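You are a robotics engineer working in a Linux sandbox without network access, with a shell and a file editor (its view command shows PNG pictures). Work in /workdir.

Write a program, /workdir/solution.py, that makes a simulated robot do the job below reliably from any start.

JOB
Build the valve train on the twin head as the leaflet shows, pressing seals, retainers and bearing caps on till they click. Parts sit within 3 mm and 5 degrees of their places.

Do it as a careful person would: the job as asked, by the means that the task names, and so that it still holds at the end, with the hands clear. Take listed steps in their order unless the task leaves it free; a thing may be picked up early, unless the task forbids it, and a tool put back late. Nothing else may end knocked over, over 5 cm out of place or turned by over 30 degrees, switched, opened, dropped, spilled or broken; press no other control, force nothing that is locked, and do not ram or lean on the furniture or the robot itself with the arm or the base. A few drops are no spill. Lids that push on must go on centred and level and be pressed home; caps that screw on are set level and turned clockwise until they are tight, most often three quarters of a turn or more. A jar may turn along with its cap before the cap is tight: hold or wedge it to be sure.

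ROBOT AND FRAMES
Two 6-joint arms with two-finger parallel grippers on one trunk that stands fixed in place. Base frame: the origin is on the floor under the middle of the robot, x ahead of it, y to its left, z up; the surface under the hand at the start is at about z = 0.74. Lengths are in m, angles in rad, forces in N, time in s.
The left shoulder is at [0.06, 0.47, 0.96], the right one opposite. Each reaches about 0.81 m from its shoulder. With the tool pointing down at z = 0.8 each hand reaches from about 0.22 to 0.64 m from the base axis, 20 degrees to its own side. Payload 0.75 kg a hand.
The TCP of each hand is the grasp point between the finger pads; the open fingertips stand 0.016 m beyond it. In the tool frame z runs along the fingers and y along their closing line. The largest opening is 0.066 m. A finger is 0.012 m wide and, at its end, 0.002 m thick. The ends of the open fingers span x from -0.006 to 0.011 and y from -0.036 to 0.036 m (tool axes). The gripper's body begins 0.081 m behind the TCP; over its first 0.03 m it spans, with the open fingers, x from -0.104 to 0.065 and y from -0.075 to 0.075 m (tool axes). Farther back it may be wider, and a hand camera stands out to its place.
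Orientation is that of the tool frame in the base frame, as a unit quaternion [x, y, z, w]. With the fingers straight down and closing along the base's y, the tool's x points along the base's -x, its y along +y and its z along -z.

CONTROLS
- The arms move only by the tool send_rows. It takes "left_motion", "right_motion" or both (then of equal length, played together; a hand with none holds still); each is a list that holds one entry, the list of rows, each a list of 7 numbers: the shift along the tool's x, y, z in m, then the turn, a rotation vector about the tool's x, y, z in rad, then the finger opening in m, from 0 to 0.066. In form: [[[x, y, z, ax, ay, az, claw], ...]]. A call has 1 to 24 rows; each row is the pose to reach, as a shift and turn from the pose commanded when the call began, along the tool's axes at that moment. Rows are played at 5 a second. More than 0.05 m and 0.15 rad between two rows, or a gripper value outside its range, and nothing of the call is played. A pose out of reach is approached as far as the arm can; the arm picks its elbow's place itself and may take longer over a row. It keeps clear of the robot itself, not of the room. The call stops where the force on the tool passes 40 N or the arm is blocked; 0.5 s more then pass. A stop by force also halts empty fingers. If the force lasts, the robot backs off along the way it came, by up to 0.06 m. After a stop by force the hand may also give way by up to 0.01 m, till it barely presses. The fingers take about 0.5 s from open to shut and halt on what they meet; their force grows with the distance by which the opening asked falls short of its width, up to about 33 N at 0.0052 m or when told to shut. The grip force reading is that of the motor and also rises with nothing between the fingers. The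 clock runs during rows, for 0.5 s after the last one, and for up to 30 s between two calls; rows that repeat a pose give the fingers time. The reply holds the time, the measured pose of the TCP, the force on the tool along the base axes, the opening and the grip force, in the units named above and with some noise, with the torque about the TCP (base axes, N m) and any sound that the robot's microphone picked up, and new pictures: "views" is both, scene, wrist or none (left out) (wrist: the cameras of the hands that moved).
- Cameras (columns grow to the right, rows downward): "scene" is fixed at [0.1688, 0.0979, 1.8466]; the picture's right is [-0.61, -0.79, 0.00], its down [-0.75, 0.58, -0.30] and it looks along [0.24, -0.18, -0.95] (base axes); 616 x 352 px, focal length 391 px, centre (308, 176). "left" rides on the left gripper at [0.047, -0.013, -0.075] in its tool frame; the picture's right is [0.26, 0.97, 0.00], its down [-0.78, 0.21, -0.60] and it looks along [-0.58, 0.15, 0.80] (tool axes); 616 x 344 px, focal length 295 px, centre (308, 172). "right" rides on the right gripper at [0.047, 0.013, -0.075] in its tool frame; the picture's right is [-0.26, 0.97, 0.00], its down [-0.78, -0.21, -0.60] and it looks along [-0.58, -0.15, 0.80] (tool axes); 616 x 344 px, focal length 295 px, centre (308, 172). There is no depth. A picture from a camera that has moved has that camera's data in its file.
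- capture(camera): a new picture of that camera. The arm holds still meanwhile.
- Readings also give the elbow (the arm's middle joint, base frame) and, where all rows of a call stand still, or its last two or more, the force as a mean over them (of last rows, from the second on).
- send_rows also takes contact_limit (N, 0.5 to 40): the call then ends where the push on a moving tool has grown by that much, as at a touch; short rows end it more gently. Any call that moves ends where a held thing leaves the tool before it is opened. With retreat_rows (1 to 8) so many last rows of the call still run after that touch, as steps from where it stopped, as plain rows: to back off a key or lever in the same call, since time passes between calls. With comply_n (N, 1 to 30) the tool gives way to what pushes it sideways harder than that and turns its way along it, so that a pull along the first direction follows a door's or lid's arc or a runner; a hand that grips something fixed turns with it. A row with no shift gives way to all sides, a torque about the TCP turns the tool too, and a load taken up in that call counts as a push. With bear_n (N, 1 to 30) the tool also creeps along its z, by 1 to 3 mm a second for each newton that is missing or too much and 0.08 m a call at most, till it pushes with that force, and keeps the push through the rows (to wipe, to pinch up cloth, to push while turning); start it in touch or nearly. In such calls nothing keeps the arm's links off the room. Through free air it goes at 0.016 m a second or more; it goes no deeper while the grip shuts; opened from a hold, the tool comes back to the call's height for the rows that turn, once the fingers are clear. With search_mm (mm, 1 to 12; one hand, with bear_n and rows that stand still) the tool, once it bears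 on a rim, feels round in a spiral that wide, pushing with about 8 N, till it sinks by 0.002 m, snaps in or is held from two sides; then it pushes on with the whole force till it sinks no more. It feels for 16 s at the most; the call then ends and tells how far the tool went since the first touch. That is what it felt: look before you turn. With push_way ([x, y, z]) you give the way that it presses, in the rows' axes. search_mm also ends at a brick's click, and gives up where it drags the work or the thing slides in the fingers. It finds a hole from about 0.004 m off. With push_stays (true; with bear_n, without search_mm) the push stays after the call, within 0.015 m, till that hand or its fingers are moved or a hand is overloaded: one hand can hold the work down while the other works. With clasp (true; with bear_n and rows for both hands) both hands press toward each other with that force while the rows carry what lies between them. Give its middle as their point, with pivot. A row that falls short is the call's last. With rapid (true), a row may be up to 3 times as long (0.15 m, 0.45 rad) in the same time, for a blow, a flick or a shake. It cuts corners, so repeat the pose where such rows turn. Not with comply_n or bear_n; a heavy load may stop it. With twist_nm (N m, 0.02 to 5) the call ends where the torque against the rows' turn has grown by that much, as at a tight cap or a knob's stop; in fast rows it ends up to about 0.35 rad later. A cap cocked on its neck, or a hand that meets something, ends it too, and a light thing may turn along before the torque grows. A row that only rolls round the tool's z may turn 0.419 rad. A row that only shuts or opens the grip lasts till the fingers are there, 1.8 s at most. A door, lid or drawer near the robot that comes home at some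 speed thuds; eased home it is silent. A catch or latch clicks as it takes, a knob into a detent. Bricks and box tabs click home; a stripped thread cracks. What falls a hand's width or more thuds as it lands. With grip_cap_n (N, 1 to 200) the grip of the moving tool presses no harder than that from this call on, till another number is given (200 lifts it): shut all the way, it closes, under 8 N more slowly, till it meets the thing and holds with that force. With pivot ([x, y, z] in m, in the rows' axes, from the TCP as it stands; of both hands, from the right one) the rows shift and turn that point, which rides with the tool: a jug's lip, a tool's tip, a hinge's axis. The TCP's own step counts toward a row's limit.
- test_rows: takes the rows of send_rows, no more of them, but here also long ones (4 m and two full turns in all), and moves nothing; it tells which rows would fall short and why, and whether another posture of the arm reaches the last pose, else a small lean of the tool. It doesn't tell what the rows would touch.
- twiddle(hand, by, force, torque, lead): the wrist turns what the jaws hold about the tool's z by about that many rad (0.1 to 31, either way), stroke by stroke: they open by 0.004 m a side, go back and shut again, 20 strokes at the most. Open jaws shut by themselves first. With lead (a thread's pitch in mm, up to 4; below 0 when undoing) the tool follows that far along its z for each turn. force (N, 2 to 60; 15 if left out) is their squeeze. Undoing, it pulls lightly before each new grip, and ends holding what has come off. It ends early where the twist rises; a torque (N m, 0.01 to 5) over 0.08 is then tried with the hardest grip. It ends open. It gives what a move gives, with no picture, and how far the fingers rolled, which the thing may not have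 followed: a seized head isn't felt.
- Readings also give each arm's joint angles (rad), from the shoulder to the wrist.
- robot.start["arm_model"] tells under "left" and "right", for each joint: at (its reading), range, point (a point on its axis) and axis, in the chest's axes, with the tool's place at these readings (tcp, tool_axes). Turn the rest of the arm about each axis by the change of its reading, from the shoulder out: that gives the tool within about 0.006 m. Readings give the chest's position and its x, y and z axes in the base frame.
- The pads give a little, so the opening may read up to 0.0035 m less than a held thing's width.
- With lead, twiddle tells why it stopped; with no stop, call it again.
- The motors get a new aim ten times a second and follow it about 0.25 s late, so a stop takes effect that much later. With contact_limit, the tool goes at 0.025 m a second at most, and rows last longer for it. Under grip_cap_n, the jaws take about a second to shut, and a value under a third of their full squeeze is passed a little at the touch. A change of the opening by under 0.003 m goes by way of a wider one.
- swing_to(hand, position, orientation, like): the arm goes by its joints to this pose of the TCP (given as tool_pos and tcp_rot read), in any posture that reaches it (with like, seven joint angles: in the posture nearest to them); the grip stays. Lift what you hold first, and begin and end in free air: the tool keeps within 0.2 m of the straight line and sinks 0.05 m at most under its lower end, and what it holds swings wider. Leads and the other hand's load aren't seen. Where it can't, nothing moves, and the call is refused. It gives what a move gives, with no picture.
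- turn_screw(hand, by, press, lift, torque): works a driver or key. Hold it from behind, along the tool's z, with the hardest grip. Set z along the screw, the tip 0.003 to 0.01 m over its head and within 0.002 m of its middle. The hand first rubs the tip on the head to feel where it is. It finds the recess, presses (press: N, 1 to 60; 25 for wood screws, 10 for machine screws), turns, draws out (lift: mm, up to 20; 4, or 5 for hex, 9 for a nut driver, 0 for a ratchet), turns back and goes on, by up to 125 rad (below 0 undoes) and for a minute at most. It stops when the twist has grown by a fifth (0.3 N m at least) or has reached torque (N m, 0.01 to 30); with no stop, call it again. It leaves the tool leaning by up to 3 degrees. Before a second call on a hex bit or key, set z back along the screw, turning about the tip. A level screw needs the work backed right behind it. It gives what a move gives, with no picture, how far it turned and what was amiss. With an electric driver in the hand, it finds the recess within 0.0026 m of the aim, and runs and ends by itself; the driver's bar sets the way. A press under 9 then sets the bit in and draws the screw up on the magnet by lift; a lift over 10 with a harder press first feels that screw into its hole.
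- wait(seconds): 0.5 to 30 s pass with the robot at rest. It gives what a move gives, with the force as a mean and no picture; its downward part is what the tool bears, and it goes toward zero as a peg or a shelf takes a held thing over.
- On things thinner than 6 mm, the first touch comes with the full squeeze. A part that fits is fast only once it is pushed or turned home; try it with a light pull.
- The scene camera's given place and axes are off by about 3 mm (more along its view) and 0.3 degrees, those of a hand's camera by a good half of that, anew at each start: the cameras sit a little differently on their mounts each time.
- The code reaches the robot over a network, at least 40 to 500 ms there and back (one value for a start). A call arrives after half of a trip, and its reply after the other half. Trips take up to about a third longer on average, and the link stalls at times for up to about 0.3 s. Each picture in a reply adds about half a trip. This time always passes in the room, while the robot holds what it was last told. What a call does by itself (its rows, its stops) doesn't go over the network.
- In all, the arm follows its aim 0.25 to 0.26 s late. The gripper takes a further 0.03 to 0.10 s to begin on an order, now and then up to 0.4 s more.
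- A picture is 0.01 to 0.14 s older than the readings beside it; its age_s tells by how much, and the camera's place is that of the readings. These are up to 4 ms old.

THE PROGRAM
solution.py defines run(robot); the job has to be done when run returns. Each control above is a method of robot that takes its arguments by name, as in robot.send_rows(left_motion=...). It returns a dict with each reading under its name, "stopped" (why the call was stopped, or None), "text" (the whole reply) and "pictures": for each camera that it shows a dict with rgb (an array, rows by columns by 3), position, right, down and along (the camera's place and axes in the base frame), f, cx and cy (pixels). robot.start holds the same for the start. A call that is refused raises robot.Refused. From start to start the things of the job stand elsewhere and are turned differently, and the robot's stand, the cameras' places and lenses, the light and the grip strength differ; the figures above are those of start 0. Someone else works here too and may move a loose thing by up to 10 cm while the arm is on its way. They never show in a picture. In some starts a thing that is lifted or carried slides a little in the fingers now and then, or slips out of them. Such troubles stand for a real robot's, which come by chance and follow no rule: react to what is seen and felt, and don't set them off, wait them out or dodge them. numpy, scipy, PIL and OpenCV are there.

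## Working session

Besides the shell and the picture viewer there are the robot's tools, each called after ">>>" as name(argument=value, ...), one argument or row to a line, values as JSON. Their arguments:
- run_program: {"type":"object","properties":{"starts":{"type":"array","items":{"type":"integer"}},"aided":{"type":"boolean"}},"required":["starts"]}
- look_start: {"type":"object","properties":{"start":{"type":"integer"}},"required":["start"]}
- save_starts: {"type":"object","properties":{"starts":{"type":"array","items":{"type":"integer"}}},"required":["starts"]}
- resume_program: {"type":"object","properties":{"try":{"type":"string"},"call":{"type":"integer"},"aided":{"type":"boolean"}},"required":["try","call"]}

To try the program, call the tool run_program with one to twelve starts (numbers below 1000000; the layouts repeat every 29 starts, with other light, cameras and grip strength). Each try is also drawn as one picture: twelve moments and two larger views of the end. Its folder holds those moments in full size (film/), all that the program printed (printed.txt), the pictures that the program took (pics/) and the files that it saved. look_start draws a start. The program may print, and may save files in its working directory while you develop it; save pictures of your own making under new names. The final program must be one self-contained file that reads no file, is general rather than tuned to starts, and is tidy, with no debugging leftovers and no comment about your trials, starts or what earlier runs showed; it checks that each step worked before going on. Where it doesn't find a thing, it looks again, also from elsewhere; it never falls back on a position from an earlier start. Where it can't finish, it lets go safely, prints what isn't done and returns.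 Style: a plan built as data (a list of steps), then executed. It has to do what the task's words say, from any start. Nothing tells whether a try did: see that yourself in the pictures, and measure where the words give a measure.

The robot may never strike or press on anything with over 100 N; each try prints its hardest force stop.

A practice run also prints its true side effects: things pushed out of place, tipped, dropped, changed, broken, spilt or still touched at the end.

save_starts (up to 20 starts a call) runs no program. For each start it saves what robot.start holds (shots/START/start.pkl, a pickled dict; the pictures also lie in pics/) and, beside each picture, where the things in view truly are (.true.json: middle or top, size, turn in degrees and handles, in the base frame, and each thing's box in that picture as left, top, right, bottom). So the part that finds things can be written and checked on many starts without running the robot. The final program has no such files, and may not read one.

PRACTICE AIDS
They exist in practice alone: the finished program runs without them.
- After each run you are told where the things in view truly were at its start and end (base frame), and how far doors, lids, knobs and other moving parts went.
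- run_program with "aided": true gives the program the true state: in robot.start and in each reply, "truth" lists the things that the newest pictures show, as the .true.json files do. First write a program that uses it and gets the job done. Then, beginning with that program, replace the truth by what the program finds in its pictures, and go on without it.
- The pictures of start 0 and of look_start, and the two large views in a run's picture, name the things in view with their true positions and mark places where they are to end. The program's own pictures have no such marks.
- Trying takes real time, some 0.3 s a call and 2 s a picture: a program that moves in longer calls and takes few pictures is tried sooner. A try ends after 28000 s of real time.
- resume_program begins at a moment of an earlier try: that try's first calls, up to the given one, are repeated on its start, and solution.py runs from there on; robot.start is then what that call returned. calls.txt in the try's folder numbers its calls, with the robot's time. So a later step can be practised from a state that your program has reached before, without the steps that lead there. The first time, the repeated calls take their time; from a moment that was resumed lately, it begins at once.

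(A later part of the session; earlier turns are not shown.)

```bash
cd /workdir; cat src/j_carry.py src/k_plan.py
```

```text
# ---------------------------------------------------------------- carrying one part

def in_axes(weight, r):
    """A weight matrix given in the axes r, in base axes."""
    both = np.kron(np.eye(2), r)
    return both @ weight @ both.T


def tilt_of(tool):
    return -math.asin(tool.r[2, 0])


class Carry:
    """One move in the doing: takes the part, then seats it or sets it down."""

    STEP = 4.5 * MM
    LEAN = 18 * DEG

    def __init__(self, place, move):
        self.place, self.world, self.move = place, place.world, move
        self.arm, self.part, self.grip, self.kind = move.arm, move.part, move.grip, move.part.kind
        self.head = self.world.head
        self.held, self.last_held, self.falls = None, move.source, []
        # How far a camshaft's lobes are turned about its axis in the hand, and how far the hand is to lean about it.
        self.roll = self.lean = 0.0
        self.from_afar = self.kind.large or self.world.on_head(self.part)
        turns = (0.4, 0.4, 0.15) if self.kind.large else (1, 1, 2 if self.kind.round else 0.6)
        self.slack = np.r_[SLACK[:3], np.array(turns) * DEG]

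    def do(self):
        if not self.approach():
            return
        try:
            self.take()
            if self.move.seat:
                self.seat()
            else:
                self.set_down(self.move.target)
        except Mishap:
            self.withdraw()
            raise
        if self.move.seat:
            self.confirm()

    # ---- picking up

    @property
    def grasp(self):
        return self.grip.grasp(self.part.pose)

    def hover(self):
        above = (self.grasp @ Pose((8 * MM, 0, -45 * MM))).shifted((0.06 if self.kind.large else 0.02) * EZ)
        self.arm.claw = OPEN
        self.place.park(but=self.arm)
        self.place.travel(self.arm, above, look=True)

    def approach(self):
        """Looks at the part again. Returns whether the move still suits the way it lies."""
        part, source = self.part, self.move.source
        part.pose = source
        if self.from_afar:
            self.place.seek(part)
        else:
            self.hover()
            seen = self.place.spot(part, [self.arm.look()], 0.02)
            if seen.score < SURE * self.world.leniency(seen):
                self.fail_grip("it is not where it was seen")
            part.pose, part.score = seen.pose, seen.score
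        part.pose = part.like(source)
        change = part.pose.step_from(source)
        note("change", change / U6)
        if part not in self.world.parts or norm(change[:3]) > 15 * MM or norm(change[3:]) > 15 * DEG:
            return False
        for other in self.world.parts:
            if other is not part and norm(other.middle - part.middle) < 0.07 and norm(change[:2]) < 6 * MM:
                other.pose = other.pose.shifted(change[:3] * (1, 1, 0))
        return finger_room([self.grasp], self.grip.opening, self.world.obstacles(without=part))[0] > -2 * MM

    def sight_source(self, distance):
        """Sees from close by just where the part lies."""
        part, view = self.part, self.arm.look()
        guesses = [part.pose.shifted(shift) for shift in around(distance, EX, EY)]
        prior = spread(2, 0.7 + 3 * part.askew, 2, 0.8)
        fit = fit_closely(self.kind, view, guesses, prior, distance, self.world.bodies(without=part))
        note("mouth", fit.share, fit.count, likeness(self.kind, view, fit.pose)[0], fit.pose.step_from(part.pose) / U6)
        mark(view, self.kind, fit.pose)
        if fit.share < 0.25:
            self.fail_grip("it has gone from under the fingers")
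        part.pose, self.roll = fit.pose, fit.roll

    def take(self):
        arm, part, kind, grip = self.arm, self.part, self.kind, self.grip
        if self.from_afar:
            self.hover()
            self.sight_source(4 * MM)
        top = part.pose(kind.corners)[:, 2].max()
        rise = np.clip(top + 4 * MM - self.grasp(lowest_tip(self.grasp))[2], 8 * MM, 22 * MM)
        arm.claw = grip.opening
        arm.run(arm.straight(self.grasp.shifted(rise * EZ)), rest=1, look=True)
        self.sight_source(3 * MM)
        goal = self.grasp
        arm.run(arm.straight(goal.shifted(2.5 * MM * EZ), step=8 * MM))
        if arm.settle(goal, PAD) > 3 * MM:
            self.fail_grip("the fingers met something on their way down")
        note("at", arm.miss(goal, PAD) / MM, arm.force)
        arm.grip(0)
        note("shut", arm.gap / MM, arm.miss(goal, PAD) / MM)
        if not self.gripping:
            self.world.phantoms += [(kind, part.middle)] * (arm.gap < 5 * MM)
            self.fail_grip("the fingers did not close on it")
        held, pad = arm.pose.inv @ part.pose, grip.tool(PAD)
        across = held.r @ about_z(grip.azimuth) @ EY
        self.held = held.nudged(np.r_[0, -held(pad)[1], 0, turn_of(turn_between(across, EY))], held(pad))
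        for _ in range(3):
            if kind.large and burden(arm, arm.pose) > LIFTABLE + 0.01 and not self.world.on_head(part):
                self.haul()
        self.rise()

    def haul(self):
        """Drags a part that lies too far out to be lifted nearer to the shoulder, by a straight way that is free."""
        arm, here, bodies = self.arm, self.arm.pose, self.world.obstacles(without=self.part)
        points, ends = np.vstack([self.load, both_fingers(arm.gap)[::3]]), [here]
        for heading in HEADINGS:
            tools = [here.shifted(about_z(heading) @ EX * way) for way in np.arange(0, 0.25, 0.01)]
            room = np.minimum(clearance(np.array([tool(points) for tool in tools]), 0, bodies), body_room(arm, tools, bodies))
            free = (room >= min(room[0] - 1 * MM, 8 * MM)) & [strain(arm, tool) < NO_WAY for tool in tools]
            ends += tools[:np.append(free, False).argmin()]
        end = min(ends, key=lambda tool: max(burden(arm, tool), LIFTABLE) + 0.03 * norm(tool.p - here.p))
        arm.anchor()
        arm.run(arm.straight(end.shifted(-1 * MM * EZ), step=0.01))
        note("haul", (end.p - here.p) / MM, burden(arm, here) / MM, burden(arm, arm.pose) / MM, arm.miss(end, PAD) / MM, arm.force)
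        self.check_grip()
        self.part.pose = self.move.source = arm.pose @ self.held

    def fail_grip(self, why):
        self.world.failed_grips.append(self.grasp)
        raise Astray(why)

    @property
    def gripping(self):
        return self.arm.claw == 0 and abs(self.arm.gap - self.grip.width + 1 * MM) < 3 * MM

    def check_grip(self):
        if not self.gripping:
            raise Astray("it has slipped out of the fingers")
        self.last_held = self.arm.pose @ self.held

    @property
    def load(self):
        return self.held(self.kind.lattice)

    def rise(self):
        """Goes straight up till the fingers, and what they hold, are clear of what stands below."""
        arm = self.arm
        points = arm.pose(self.load if self.held and self.gripping else lowest_tip(arm.pose)[None])
        tops = [pose(np.array(shape.bounds))[:, 2].max() for shape, pose in self.world.bodies(without=self.part)
                if shape.distance(pose.inv(points)).min() < 0.03]
        tops += [] if self.held else [self.part.pose(self.kind.corners)[:, 2].max() - 10 * MM]
        height = max(max(tops, default=0) + 15 * MM, HEADROOM) - points[:, 2].min()
        arm.run(arm.straight(arm.pose.shifted(max(height, 10 * MM) * EZ), step=15 * MM))

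    def carry_to(self, tool):
        self.check_grip()
        try:
            self.place.travel(self.arm, tool, self.load, self.part, look=True)
        finally:
            self.check_grip()

    def withdraw(self):
        """After a mishap: puts back what is still held, and takes the open hand out of the way."""
        arm = self.arm
        for _ in range(2):
            if self.held and self.gripping:
                with suppress(Mishap):
                    self.rise()
                    return self.set_down(self.move.source)
        if self.held:
            self.world.dropped.add(self.kind)
            first, last = (self.landed(pose) for pose in (self.last_held, arm.pose @ self.held))
            self.falls = [first, last] if norm((first.p - last.p)[:2]) > 0.07 else [last]
            self.part.pose = last
        self.held = None
        arm.grip(max(self.grip.parting, arm.gap + 4 * MM))
        self.rise()
        arm.grip(OPEN)

    def landed(self, pose, heading=None, lean=0.0):
        """The pose in which the part would rest below this one."""
        x, y, _ = pose(self.kind.middle)
        return resting(self.kind, x, y, pose.yaw if heading is None else heading, lean, float(self.world.floor(x, y)))

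    # ---- putting down

    def sight_part(self, view, distance):
        """Sees how the part sits in the fingers, where it may have slid or turned."""
        tool = self.arm.pose
        sigma = np.r_[np.array([3, 0.5, 3]) * MM, np.array([1, 6, 1]) * DEG]
        prior, guess = in_axes(np.diag(sigma ** -2.0), tool.r), tool @ self.held
        slips = [np.r_[shift, 0, 0, 0] for shift in around(1.5 * distance, tool.r[:, 0], tool.r[:, 2])]
        slips += [np.r_[0, 0, 0, angle * DEG * tool.r[:, 1]] for angle in (-5, 5, -11, 11, -19, 19, -28, 28)]
        guesses = [guess.nudged(slip, tool(PAD)) for slip in slips]
        fit = fit_closely(self.kind, view, guesses, prior, distance, pivot=tool(PAD))
        note("hold", fit.share, fit.count, (tool.inv @ fit.pose @ guess.inv @ tool @ Pose(PAD)).step_from(Pose(PAD)) / U6)
        mark(view, self.kind, fit.pose)
        if fit.share > 0.25:
            self.held, self.roll = tool.inv @ fit.pose, fit.roll
        return fit.share > 0.25

    def tool_to_rest(self, target):
        """The tool's pose that brings the part down at the target, turned rightly if the arm can do that."""
        tool = target @ self.held.inv
        if strain(self.arm, tool) == NO_WAY or not -48 * DEG < tilt_of(tool) < 55 * DEG:
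            tool = target @ self.grip.tool
            tool = tool.shifted((target(self.kind.corners)[:, 2].min() - tool(self.load)[:, 2].min()) * EZ)
        return over_table(tool, self.grip.opening)

    def set_down(self, target):
        arm, kind = self.arm, self.kind
        self.carry_to(self.tool_to_rest(target).shifted(0.06 * EZ))
        self.sight_part(arm.look(), 4 * MM)
        goal = self.tool_to_rest(target)
        arm.run(arm.straight(goal.shifted(6 * MM * EZ)))
        self.check_grip()
        arm.run(arm.straight(goal.shifted(-2 * MM * EZ), step=3 * MM))
        note("set", -arm.miss(goal, PAD) / MM, arm.force)
        self.part.pose = target
        if not kind.large:
            lean = round(self.part.lean / (math.pi / 2)) * math.pi / 2
            heading = math.atan2(target.r[1, 2], target.r[0, 2]) if lean == math.pi / 2 else None
            self.part.pose = self.landed(target, heading, lean)
            self.world.dropped |= {kind} if lean else set()
        self.let_go(self.grip.opening)
        self.rise()

    def let_go(self, opening):
        self.arm.ease()
        self.held = None
        self.arm.grip(opening)

    # ---- seating

    @property
    def target(self):
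        """Where the part belongs, by the latest sight of the head."""
        return self.head @ self.world.head.inv @ self.move.target @ Pose(r=about_x(self.lean))

    def lean_toward(self, angle):
        for share in (1, 0.7, 0.4, 0):
            self.lean = share * np.clip(angle, -self.LEAN, self.LEAN)
            if all(strain(self.arm, self.tool_for(height)) < NO_WAY for height in (0, 0.04)):
                break

    def tool_for(self, height):
        return (self.target @ self.held.inv).shifted(height * EZ)

    @property
    def height(self):
        return (self.arm.pose @ self.held).p[2] - self.target.p[2]

    @property
    def offside(self):
        """How far the part's foot is beside its seat, at whichever end is worse."""
        half = np.zeros(3) if self.kind.round else 0.4 * self.kind.size * (1, 1, 0)
        return np.linalg.norm(self.arm.miss(self.tool_for(0), self.held([half, -half]))[:, :2], axis=1).max()

    @property
    def lowest(self):
        """The height down to which the fingers can take the part."""
        tool = self.tool_for(0)
        return max(self.kind.floor + 0.5 * MM - tool(lowest_tip(tool))[2] + self.target.p[2], -1.5 * MM)

    @property
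    def is_in(self):
        return self.height < self.kind.home or (self.kind.click and self.arm.clicked)

    def sight(self, distance):
        """Sees the part in the fingers, and where the head stands as this arm, in this posture, reckons."""
        arm, view = self.arm, self.arm.look()
        self.check_grip()
        if not self.sight_part(view, distance):
            raise Mishap("it is not clear how it sits in the fingers")
        self.head = fit_head(view, self.world, self.head, self.move.seat, distance, [(self.kind.shape, arm.pose @ self.held)])
        self.lean_toward(-self.roll)
        tool = self.tool_for(max(self.lowest, 0))
        if (not -12 * DEG < tilt_of(tool) < max(self.grip.tilt, 25 * DEG) + 10 * DEG or strain(arm, tool) == NO_WAY
                or self.lowest > self.kind.home - 1 * MM):
            raise Mishap("it has shifted too far in the fingers")

    def centre(self, height):
        """Brings the part's foot exactly over its seat, sinking no lower than the height."""
        for _ in range(4):
            note("centre", self.height / MM, -self.arm.miss(self.tool_for(0), self.held.p)[:2] / MM, self.offside / MM)
            if self.offside > 0.6 * MM:
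                self.arm.steer(self.tool_for(max(self.height - 0.5 * MM, height)), self.held.p, self.slack * (1, 1, 2, 1, 1, 1))

    def lower(self, end):
        """Lowers the part step by step to a height over its seat, or till something holds it up or turns it aside."""
        arm, stalls, unloaded = self.arm, 0, math.inf
        while self.height > end + 0.8 * MM and stalls < 2 and not (self.kind.click and arm.clicked):
            before, step = self.height, min(self.height - end, self.STEP)
            stopped = arm.steer(self.tool_for(before - step), self.held.p, self.slack)
            note("lower", (before - step) / MM, -arm.miss(self.tool_for(0), self.held.p) / MM, arm.force)
            self.check_grip()
            stalls = stalls + 1 if before - self.height < 0.4 * step else 0
            unloaded = min(unloaded, max(arm.force[2], 2))
            if stopped or arm.force[2] > unloaded + 9 or self.offside > 5 * MM:
                break

    def feel_round(self, width):
        """Lets the arm feel for the fit. Returns whether the part sank, and takes the seat to be where it did."""
        arm, before = self.arm, self.height
        arm.play([], rest=4, bear_n=8, search_mm=width, push_way=(arm.pose.r.T @ -EZ).tolist())
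        note("felt", -arm.miss(self.tool_for(0), self.held.p) / MM, arm.force)
        self.check_grip()
        sank = before - self.height > 1.8 * MM and self.offside < (width + 3) * MM
        if sank:
            self.held = arm.pose.inv @ self.target.shifted(self.height * EZ)
        return sank

    def insert(self, width):
        """From above the seat: takes aim and goes down as far as the fingers can. Returns whether the part is in."""
        arm, kind = self.arm, self.kind
        self.sight(4 * MM)
        arm.run(arm.straight(self.tool_for(kind.entry + 8 * MM)), rest=1, look=True)
        self.sight(2 * MM)
        if kind.entry - kind.gate > 5 * MM:
            self.centre(kind.entry + 3 * MM)
            self.lower(kind.gate + 7 * MM)
            if self.height > kind.gate + 10 * MM:
                return False
            self.sight(2 * MM)
        self.centre(kind.gate + 3 * MM)
        self.lower(self.lowest)
        for _ in range(2):
            if self.is_in or self.offside > 5 * MM or not self.feel_round(width):
                break
            self.lower(self.lowest)
        return self.is_in and self.offside < 5 * MM

    def press(self, point):
        """Presses harder bit by bit till the part clicks."""
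        arm = self.arm
        for _ in range(7):
            if arm.clicked or arm.force[2] > 26 or arm.push(point, 2.5 * MM):
                break
            note("press", arm.pose(point)[2] / MM - self.target.p[2] / MM, arm.force)

    def press_on_top(self, proud):
        """Presses with the fingertips on the top of a part that has been let go and stands so much too high."""
        arm, top = self.arm, self.target(self.kind.shape.bounds[1] * EZ)
        tip, clear = lowest_tip(arm.pose), max(proud + 8 * MM, 11 * MM)
        touch = arm.pose.shifted(top - arm.pose(tip))
        arm.run(arm.straight(arm.pose.shifted((top[2] + clear + 3 * MM - arm.pose(tip)[2]) * EZ)))
        arm.claw = min(0.55 * self.grip.width, 16 * MM)
        arm.run(arm.straight(touch.shifted(clear * EZ)), rest=2)
        for height in np.arange(-1 * MM, clear - 2 * MM, 4 * MM)[::-1]:
            if arm.steer(touch.shifted(height * EZ), tip) or arm.force[2] > 20:
                break
        self.press(tip)
        arm.ease()
        arm.run(arm.straight(arm.pose.shifted(6 * MM * EZ)))

    def swing(self, lean):
        """Leans the hand about the axis of the camshaft, so high over its saddles that the lobes clear the tappets."""
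        arm = self.arm
        arm.run(arm.straight(self.tool_for(5 * MM)))
        self.lean_toward(lean)
        arm.run(arm.straight(self.tool_for(5 * MM)))
        note("swing", self.lean / DEG, self.roll / DEG, self.arm.miss(self.tool_for(0), self.held.p) / MM, self.arm.force)

    def turn_lobes(self):
        """Turns the camshaft in its saddles, stroke by stroke, till its lobes stand as the leaflet shows or turn no more."""
        arm, before = self.arm, math.inf
        while 4 * DEG < abs(wrong := wrap(self.lean + self.roll)) < before - 2 * DEG:
            before, height = abs(wrong), self.height
            arm.ease()
            arm.grip(self.grip.opening)
            self.swing(wrong / 2)
            arm.settle(self.tool_for(height), self.held.p)
            arm.grip(0)
            self.roll = wrong - self.lean
            self.swing(-self.roll)
            self.sight_part(arm.look(), 2 * MM)
            self.centre(3 * MM)
            self.lower(self.lowest)

    def seat(self):
        arm, kind = self.arm, self.kind
        for width in (3, 4):
            self.lean_toward(-self.roll)
            self.carry_to(self.tool_for(kind.entry + 22 * MM))
            arm.clicked = False
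            if self.insert(width):
                break
            arm.ease()
            self.rise()
        else:
            self.world.failed_grips.append(self.tool_for(0))
            raise Mishap("it does not go into its seat")
        if kind.click and self.lowest <= 0:
            self.press(self.held.p)
        if kind is CAMSHAFT:
            self.turn_lobes()
        proud, cocked = self.height, kind is TAPPET and self.height > self.lowest + 1.5 * MM
        note("release", proud / MM, self.lowest / MM, self.lean / DEG, self.roll / DEG)
        self.part.pose = self.world.head @ self.move.seat
        self.let_go(self.grip.parting)
        if cocked:
            self.press_on_top(proud)
        for _ in range(2):
            if kind.click and not arm.clicked:
                self.press_on_top(proud)
        self.rise()

    def confirm(self):
        """Books the part as seated if it has clicked and not come off since or, if it has no catch, shows in its seat."""
        arm, kind, seat = self.arm, self.kind, self.move.seat
        arm.claw = OPEN
        if kind.click and arm.clicked:
            self.world.book_seated(self.part, seat)
        elif kind.click or not self.place.check_seated(self.part, seat):
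            self.world.dropped.add(kind)
            raise Astray("it is not home in its seat")


# ---------------------------------------------------------------- the plan

Step = namedtuple("Step", "kind words")
PLAN = [Step(SEAL, "press the four stem seals on, green side up, till they click"),
        Step(SPRING, "set the four valve springs over the stems"),
        Step(RETAINER, "press the four spring retainers on till they click"),
        Step(HOUSING, "set the cam housing on its dowels"),
        Step(TAPPET, "put the four tappets in, closed side up"),
        Step(CAMSHAFT, "lay the camshaft in, its sprocket at the label's end"),
        Step(CAP, "press the two bearing caps on till they click")]


def install(place, kind):
    """Fills all seats of a kind, looking again and trying again where need be."""
    world, searches = place.world, [place.look_closer, place.look_everywhere] * len(VARIANTS)
    for _ in range(20 + 6 * len(kind.seats)):
        if not world.free_seats(kind):
            return
        try:
            move = Planner(place.arms, world).next_move(kind) if world.loose(kind) else None
            if move:
                note("==", move.part.kind.name, move.arm.hand, "cost", move.cost, "tilt", move.grip.tilt / DEG, brief(move.part), "to", move.seat.p / MM if move.seat else move.target.p * 100)
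                carry_out(place, move)
            elif searches:
                searches.pop(0)(kind)
                place.check_lodged(kind)
            else:
                break
        except Mishap as mishap:
            print(f"{kind.name}: {mishap}")
            note("MISHAP", mishap)
    if world.free_seats(kind):
        raise Mishap(f"{len(world.free_seats(kind))} of {len(kind.seats)} seats for a {kind.name} are still empty")


def carry_out(place, move):
    carry = Carry(place, move)
    try:
        carry.do()
    except Astray as mishap:
        print(f"{move.part.kind.name}: {mishap}")
        note("ASTRAY", mishap)
        place.seek(move.part, *carry.falls)
        place.check_lodged(move.part.kind)


def run(robot):
    place, steps = Workplace(robot), list(PLAN)
    try:
        place.get_bearings()
        while steps:
            install(place, steps[0].kind)
            print("Done:", steps.pop(0).words)
    except Mishap as mishap:
        print("Giving up:", mishap)
        for step in steps:
            print("Not done:", step.words)
    place.stand_clear()
```

```bash
cd /workdir; cat src/d_arm.py src/g_world.py dev/x3.py
```

```text
# ---------------------------------------------------------------- the arms

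UPPER_ARM, ELBOW_OFFSET, FOREARM, WRIST = 0.3058, 0.1956, 0.3002, 0.1997
SHOULDERS = {"left": np.array([0.06, 0.47, 0.96]), "right": np.array([0.06, -0.47, 0.96])}
DOWN = np.diag([-1.0, 1, -1])
LOWEST = np.array([-2.9, -0.75, 0.55, -2.3, 0.22, -2.95])
HIGHEST = np.array([2.9, 1.205, 3.0, 2.3, 2.12, 2.95])
# The least turn of each joint that is worth taking up its friction for.
TAKE_UP = np.array([1, 2.5, 2.5, 2, 2, 2]) * 1e-3
# How far off each of the three shifts and three turns may stay in a careful step.
SLACK = np.r_[np.array([0.25, 0.25, 0.8]) * MM, np.array([1, 1, 2]) * DEG]
# How far off the readings may be: joint zeros, bending under weight, the shoulder's place, the camera's aim.
ERROR_SPREAD = np.r_[np.array([1.5, 0.6, 0.8, 3, 2.5, 2.5, 0.5, 0.5, 0.5]) * DEG, [1.0 * MM] * 3, [0.15 * DEG] * 3]


def forward(hand, q):
    """The tool's pose for the angles of waist, shoulder, elbow, forearm roll, wrist and tool roll."""
    waist = about_z(q[0])
    forearm = waist @ about_y(q[1] + q[2])
    tool = forearm @ about_z(q[3]) @ about_y(q[4]) @ about_z(q[5])
    elbow = SHOULDERS[hand] + UPPER_ARM * (waist @ about_y(q[1] + ELBOW_OFFSET))[:, 2]
    return Pose(elbow + FOREARM * forearm[:, 2] + WRIST * tool[:, 2], tool)


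def inverse(hand, pose):
    x, y, z = pose.p - WRIST * pose.r[:, 2] - SHOULDERS[hand]
    waist, out = math.atan2(y, x), math.hypot(x, y)
    bend = math.acos(max(-1, min(1, (out ** 2 + z ** 2 - UPPER_ARM ** 2 - FOREARM ** 2) / (2 * UPPER_ARM * FOREARM))))
    upper = math.atan2(out, z) - math.atan2(FOREARM * math.sin(bend), UPPER_ARM + FOREARM * math.cos(bend))
    m = (about_z(waist) @ about_y(upper + bend)).T @ pose.r
    return np.array([waist, upper - ELBOW_OFFSET, bend + ELBOW_OFFSET, math.atan2(m[1, 2], m[0, 2]),
                     math.acos(max(-1, min(1, m[2, 2]))), math.atan2(m[2, 1], -m[2, 0])])


def joint_errors(q, errors):
    upper, fore = math.sin(q[1] + ELBOW_OFFSET), math.sin(q[1] + q[2])
    loads = np.array([0, (upper + fore) / 2 - 0.8, fore - 0.9, 0, math.sin(q[1] + q[2] + q[4] * math.cos(q[3])), 0])
    return errors[:6] + loads * errors[[6, 6, 7, 7, 8, 8]]


def true_pose(hand, q, errors):
    pose = forward(hand, q + joint_errors(q, errors))
    return Pose(pose.p + errors[9:12], pose.r @ turn(errors[12:]))


def dead_band(q):
    """How far below and above a joint's angle its aim may lie without moving it, by weight and friction."""
    out = UPPER_ARM * math.sin(q[1] + ELBOW_OFFSET) + FOREARM * math.sin(q[1] + q[2])
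    middle = np.array([0, 7.5 - 60 * out, -7, 0, -2, 0]) * 1e-3
    half = np.array([2.4, 31 * max(out, 0.1), 5, 3, 4, 3]) * 1e-3
    return np.array([middle - half, middle + half])


def jacobian(hand, q, point):
    """The shift of a point of the tool, and the tool's turn, for a turn of each joint."""
    here = forward(hand, q) @ Pose(point)
    return np.array([(forward(hand, q + step) @ Pose(point)).step_from(here) for step in np.eye(6) * 1e-4]).T / 1e-4


def leaning(azimuth, tilt):
    """The tool's turn when it points down and its tips lean out toward the azimuth."""
    return about_z(azimuth) @ about_y(-tilt) @ DOWN


class Arm:
    """One arm: what it reads, what it was last told, and how its readings err."""

    def __init__(self, robot, hand):
        self.robot, self.hand = robot, hand
        self.errors = np.zeros(len(ERROR_SPREAD))
        self.mount = find_mount(robot.start, hand)
        self.mat = MAT_COLOUR
        self.claw = OPEN
        self.clicked = False
        self.read(robot.start)
        self.aim, self.adrift = self.q, True

    def read(self, reply):
        self.reply = reply
        self.q = inverse(self.hand, tool_pose(reply, self.hand))
        self.gap, self.force = reply[self.hand + "_finger_gap"], np.array(reply[self.hand + "_wrist_force"])
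        for sound in re.findall("snap|click|pop", " ".join(re.findall("heard:.*", reply["text"]))):
            self.clicked = sound != "pop"

    @property
    def pose(self):
        return self.pose_at(self.q)

    def pose_at(self, q):
        return true_pose(self.hand, q, self.errors)

    def joints_for(self, pose):
        q = inverse(self.hand, Pose(pose.p - self.errors[9:12], pose.r @ turn(-self.errors[12:])))
        return q - joint_errors(q - self.errors[:6], self.errors)

    def miss(self, goal, point):
        """How far a point of the tool is from where the goal has it."""
        return goal(point) - self.pose(point)

    def anchor(self):
        """In free air: gives the arm an aim that is known exactly, after the robot chose one of its own."""
        if self.adrift:
            aim = self.q + dead_band(self.q).mean(0)
            pose = forward(self.hand, aim)
            with suppress(self.robot.Refused):
                self.played(aim, self.robot.swing_to(
                    hand=self.hand, position=pose.p.tolist(), orientation=Rotation.from_matrix(pose.r).as_quat().tolist(),
                    like=list(self.reply[self.hand + "_joint angles"])))
                self.adrift = bool(self.reply["stopped"])

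    def aims_for(self, path, careful=False):
        """The aims that lead the joints along the path. careful: takes up the friction slowly, as it is now."""
        aims, last, play = [], self.q, self.aim - self.q
        for q in path:
            low, high = dead_band(q)
            if careful:
                low, high = np.minimum(low, play), np.maximum(high, play)
            play = np.clip(play + (high - low) * (q - last) / TAKE_UP * (0.4 if careful else 1), low, high)
            aims.append(q + play)
            last = q
        return aims

    def paced(self, aims):
        """The aims, with more of them between those that lie too far apart for one row."""
        done, ahead = [self.aim], list(aims)
        while ahead:
            step = forward(self.hand, ahead[0]).step_from(forward(self.hand, done[-1]))
            if norm(step[:3]) > 0.049 or norm(step[3:]) > 0.147:
                ahead.insert(0, (done[-1] + ahead[0]) / 2)
            else:
                done.append(ahead.pop(0))
        return done[1:] or done

    def rows_for(self, aims):
        back = forward(self.hand, self.aim).inv
        steps = [back @ forward(self.hand, aim) for aim in aims]
        return [[[*step.p.tolist(), *turn_of(step.r).tolist(), float(self.claw)] for step in steps]]

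    def played(self, aim, reply, own_way=False):
        """Books a call's outcome. Where the robot chose its own way, its aim is guessed from the readings."""
        self.read(reply)
        if reply["stopped"]:
            self.aim, self.adrift = self.q, True
        elif own_way or "out of reach" in reply["text"]:
            self.aim, self.adrift = self.q + dead_band(self.q)[1], True
        else:
            self.aim = aim

    def play(self, aims, rest=0, look=False, **options):
        """Plays aims, then rests so many rows. Returns why it stopped, if it did."""
        return play_together({self: aims}, rest, look, **options)

    def run(self, path, rest=0, look=False, **options):
        return self.play(self.aims_for(path), rest, look, **options)

    def look(self):
        """The hand camera's picture: that of the last reply, if it has one."""
        if self.hand not in (self.reply.get("pictures") or {}):
            self.play([], look=True)
        view = View(self.reply["pictures"][self.hand])
        view.arm, view.q, view.pose = self, self.q, self.pose @ self.mount
        cover_fingers(view, self.mount, self.gap)
        view.balance(self.mat)
        self.mat = view.mat
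        return view

    def grip(self, claw, **options):
        self.claw = min(max(claw, 0), OPEN)
        return self.play([], rest=1, **options)

    def straight(self, goal, step=0.025):
        """Joint angles along the straight way to the goal."""
        start = self.pose
        way = goal.step_from(start)
        count = math.ceil(max(norm(way[:3]) / step, norm(way[3:]) / 0.1, 0.1))
        return [self.joints_for(start.nudged(way * (i + 1) / count)) for i in range(count)]

    def sweep(self, start, end):
        """Joint angles evenly from start to end, as few as the rows allow."""
        places = [forward(self.hand, start + (end - start) * i / 6) for i in range(7)]
        steps = [b.step_from(a) for a, b in zip(places, places[1:])]
        count = math.ceil(6 * max(max(norm(s[:3]) / 0.042, norm(s[3:]) / 0.13, 0.01) for s in steps))
        return [start + (end - start) * (i + 1) / count for i in range(count)]

    def steer(self, goal, point, slack=SLACK):
        """One careful step of a point of the tool toward the goal. The shoulder, which has much friction, only sinks."""
        miss = (goal @ Pose(point)).step_from(self.pose @ Pose(point)) * (0.8, 0.8, 1, 0.8, 0.8, 0.8)
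        levers = jacobian(self.hand, self.q, point) / slack[:, None]
        for shoulder in (0.01, 1e-5):
            ease = np.diag(1 / np.array([0.01, shoulder, 0.01, 0.006, 0.012, 0.015]))
            step = np.linalg.lstsq(np.vstack([levers, ease]), np.r_[miss / slack, np.zeros(6)], rcond=None)[0]
            if step[1] > 0:
                break
        return self.play(self.aims_for([self.q + step], careful=True), rest=2)

    def settle(self, goal, point):
        """Steers a point of the tool down to the goal. Returns how far it stays above."""
        for _ in range(4):
            miss = self.miss(goal, point)
            if norm(miss[:2]) > 1.3 * MM or miss[2] < -1 * MM:
                self.steer(goal, point)
        return -self.miss(goal, point)[2]

    def push(self, point, depth):
        """Aims so much deeper that a point of the tool presses harder straight down."""
        lever = -jacobian(self.hand, self.q, point)[2]
        return self.play([self.aim + lever * depth / (lever @ lever)])

    def ease(self):
        """Takes back what the arm presses with, without moving it."""
        return self.play([self.q + dead_band(self.q).mean(0)])


def play_together(aims, rest=0, look=False, **options):
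    """Plays each arm's aims in the same calls. Returns why they stopped, if they did."""
    ahead = {arm: arm.paced(way) for arm, way in aims.items()}
    ahead = {arm: way + way[-1:] * rest for arm, way in ahead.items()}
    robot = next(iter(aims)).robot
    while any(ahead.values()):
        ahead = {arm: arm.paced(way) for arm, way in ahead.items()}
        count = min(max(map(len, ahead.values())), 24)
        chunks = {arm: (way + way[-1:] * count)[:count] for arm, way in ahead.items()}
        ahead = {arm: way[count:] for arm, way in ahead.items()}
        rows = {arm.hand + "_motion": arm.rows_for(chunk) for arm, chunk in chunks.items()}
        try:
            reply = robot.send_rows(**rows, **options, **({"views": "wrist"} if look and not any(ahead.values()) else {}))
        except robot.Refused as refusal:
            raise Mishap(f"a move was refused ({refusal})") from refusal
        for arm, chunk in chunks.items():
            arm.played(chunk[-1], reply, "bear_n" in options)
        if reply["stopped"] or "robot's body" in reply["text"]:
            return reply["stopped"] or "the robot is in the way"
    return None


# ---------------------------------------------------------------- what is known of the table

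def stand_shape():
    """The robot's own stand."""
    shape = Shape()
    shape.box(-200, 176, -700, 700, 0, 100)
    return shape


def top_at(x, y, bodies):
    """The height of the table, or of the highest block of the level bodies on it, at these places."""
    height = np.full(np.shape(x), TABLE)
    for shape, pose in bodies:
        c, s = pose.r[:2, 0]
        u, v = c * (x - pose.p[0]) + s * (y - pose.p[1]), c * (y - pose.p[1]) - s * (x - pose.p[0])
        for low, high in shape.boxes:
            inside = (u > low[0]) & (u < high[0]) & (v > low[1]) & (v < high[1])
            height = np.where(inside, np.maximum(height, pose.p[2] + high[2]), height)
    return height


class World:
    def __init__(self):
        self.head = self.table = None
        self.fixtures = []
        self.keep_out = [(stand_shape(), level(0, 0, TABLE))]
        self.parts = []
        self.seated = []
        self.dropped = set()
        self.phantoms = []
        self.failed_grips = []

    def loose(self, kind):
        return [part for part in self.parts if part.kind is kind]

    def on_head(self, part):
        return top_at(*part.middle[:2], [(HEAD, self.head)]) > TABLE

    def belief(self, part):
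        """A part's score, lowered where the eye has been deceived before and among the many edges of the head."""
        deceived = sum(kind is part.kind and norm(place - part.middle) < 0.012 for kind, place in self.phantoms)
        on_block = self.floor(*part.middle[:2]) > TABLE + 8 * MM
        return part.score * (0.9 ** deceived if part.kind.large else 0.6 ** deceived * 0.8 ** on_block)

    def leniency(self, part):
        """Less is asked of the sight of a part that has fallen over: the mat is mirrored in its flanks."""
        return 0.6 if part.lean > UPRIGHT and self.floor(*part.middle[:2]) < TABLE + 8 * MM else 1

    def free_seats(self, kind):
        return [seat for seat in kind.seats if (kind, seat) not in self.seated]

    def seat_under(self, part):
        """The free seat in or just over which a part has lodged, if it has."""
        for seat in self.free_seats(part.kind) if part.kind in self.dropped else ():
            off = part.like(self.head @ seat).step_from(self.head @ seat)
            if norm(off[:2]) < 6 * MM and -4 * MM < off[2] < 25 * MM and norm(off[3:]) < 20 * DEG:
                return seat
        return None

    def book_seated(self, part, seat):
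        self.parts.remove(part)
        self.seated.append((part.kind, seat))
        self.parts = [other for other in self.parts if self.free_seats(other.kind)]

    def assembly(self):
        """The head and what has been seated on it, in the head's frame."""
        return [(HEAD, Pose())] + [(kind.shape, seat) for kind, seat in self.seated]

    def fixed(self):
        return self.fixtures + [(shape, self.head @ seat) for shape, seat in self.assembly() if self.head]

    def bodies(self, without=None):
        return self.fixed() + [(part.kind.shape, part.pose) for part in self.parts if part is not without]

    def obstacles(self, without=None):
        return self.keep_out + self.bodies(without)

    def floor(self, x, y):
        """The height on which something would come to lie at these places."""
        return top_at(x, y, self.fixed())

    def free_spots(self, part, away_from=None):
        """Spots spread over the mat where the part has room, the middle ones first, each with the headings that fit."""
        kind, bodies = part.kind, self.obstacles(without=part)
        grid = np.array([(x, y) for x in np.arange(0.25, 0.6, 0.015) for y in np.arange(-0.45, 0.46, 0.015)])
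        along = np.linspace(-1, 1, 9) * max(kind.size[0] - kind.size[1], 0) / 2
        radius = max(kind.size[1], kind.size[2] * kind.round) / 2
        room = []
        for heading in HEADINGS[:8] if along.any() else HEADINGS[:1]:
            spine = grid[:, None] + along[:, None] * (math.cos(heading), math.sin(heading))
            points = np.concatenate([spine, np.full(spine.shape[:2] + (1,), TABLE + 3 * MM)], 2)
            inside = np.minimum(spine - self.table[0], self.table[1] - spine).min((1, 2))
            room.append(np.minimum(clearance(points, radius, bodies), inside - radius - 0.03))
        room = np.resize(room, (len(HEADINGS), len(grid))).T
        worth = np.minimum(room.max(1), 0.03) - 0.02 * abs(grid[:, 1])
        shunned = 0.14 + kind.size[0] / 2 if away_from else 0.04 * (part.lean < UPRIGHT)
        worth[(room.max(1) < 12 * MM) | (np.linalg.norm(grid - (away_from or part).middle[:2], axis=1) < shunned)] = -1
        spots = []
        while len(spots) < 24 and worth.max() > -1:
            i = worth.argmax()
            spots.append((*grid[i], HEADINGS[room[i] >= 12 * MM]))
            worth[np.linalg.norm(grid - grid[i], axis=1) < 0.09] = -1
        return spots

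import pickle,sys,time
SPY=None
U6=np.array([MM]*3+[DEG]*3)
def brief(p): return '%.2f(%.0f,%.0f,%.0f|%.0f)'%(p.score,*(p.middle-(0,0,TABLE))/MM,p.lean/DEG)
def fmt(a):
    with np.printoptions(precision=1,suppress=True,linewidth=200): return ' '.join(str(round(float(x),2) if isinstance(x,(float,np.floating)) else x).replace('\n','') for x in a)
def note(*a):
    if SPY: print(f'[{SPY.n} {SPY.t:.0f}s]',fmt(a),file=SPY.f,flush=True)
def shape_name(s): return next(n for n,v in globals().items() if n.isupper() and (v is s or getattr(v,'shape',None) is s))
def mark(view,what,pose,blockers=()):
    if SPY:
        B=[(what.shape,pose)] if isinstance(what,Looks) else [(s,pose@p) for s,p in what]
        pk=lambda B:[(shape_name(s),p.p,p.r) for s,p in B]
        SPY.marks.append((SPY.n,view.arm.hand,view.pose.p,view.pose.r,view.mat,pk(B),pk(blockers)))
class Spy:
    """dev only: logs every call"""
    def __init__(s,robot):
        s.r=robot; s.start=robot.start; s.Refused=robot.Refused; s.n=0; s.marks=[]; s.lf=open('log.pks','wb'); s.keep('start',{},robot.start); s.f=open('notes.txt','w')
    def keep(s,name,kw,r):
        q={k:v for k,v in r.items() if k!='pictures'}; q['pictures']={c:{k:v for k,v in p.items() if k!='rgb'} for c,p in (r.get('pictures') or {}).items()}
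        pickle.dump((name,kw,q),s.lf); s.lf.flush(); s.t=r.get('time',0)
    def __getattr__(s,name):
        def call(**kw):
            try: r=getattr(s.r,name)(**kw)
            except s.Refused as e: note('  REFUSED',name,str(e)[:300]); raise
            s.n+=1; s.keep(name,kw,r)
            x=[l for l in r['text'].split('\n') if not l.startswith(('left_','right_','chest','time','taken','stops so')) and 'joints allow' not in l and l.strip()]
            if x or r.get('stopped'): note('  !',r.get('stopped'),' / '.join(x)[:300])
            return r
        return call
def spied(run):
    def wrapped(robot):
        global SPY
        SPY=Spy(robot); init=Workplace.__init__
        def keep(s,r): init(s,r); SPY.place=s
        Workplace.__init__=keep
        try: run(SPY)
        finally:
            note('cpu',time.process_time()); w=SPY.place.world
            pickle.dump(dict(marks=SPY.marks,errors=[a.errors for a in SPY.place.arms],head=w.head and (w.head.p,w.head.r),fixtures=[(shape_name(s),p.p,p.r) for s,p in w.fixtures]),open('marks.pkl','wb'))
    return wrapped
```

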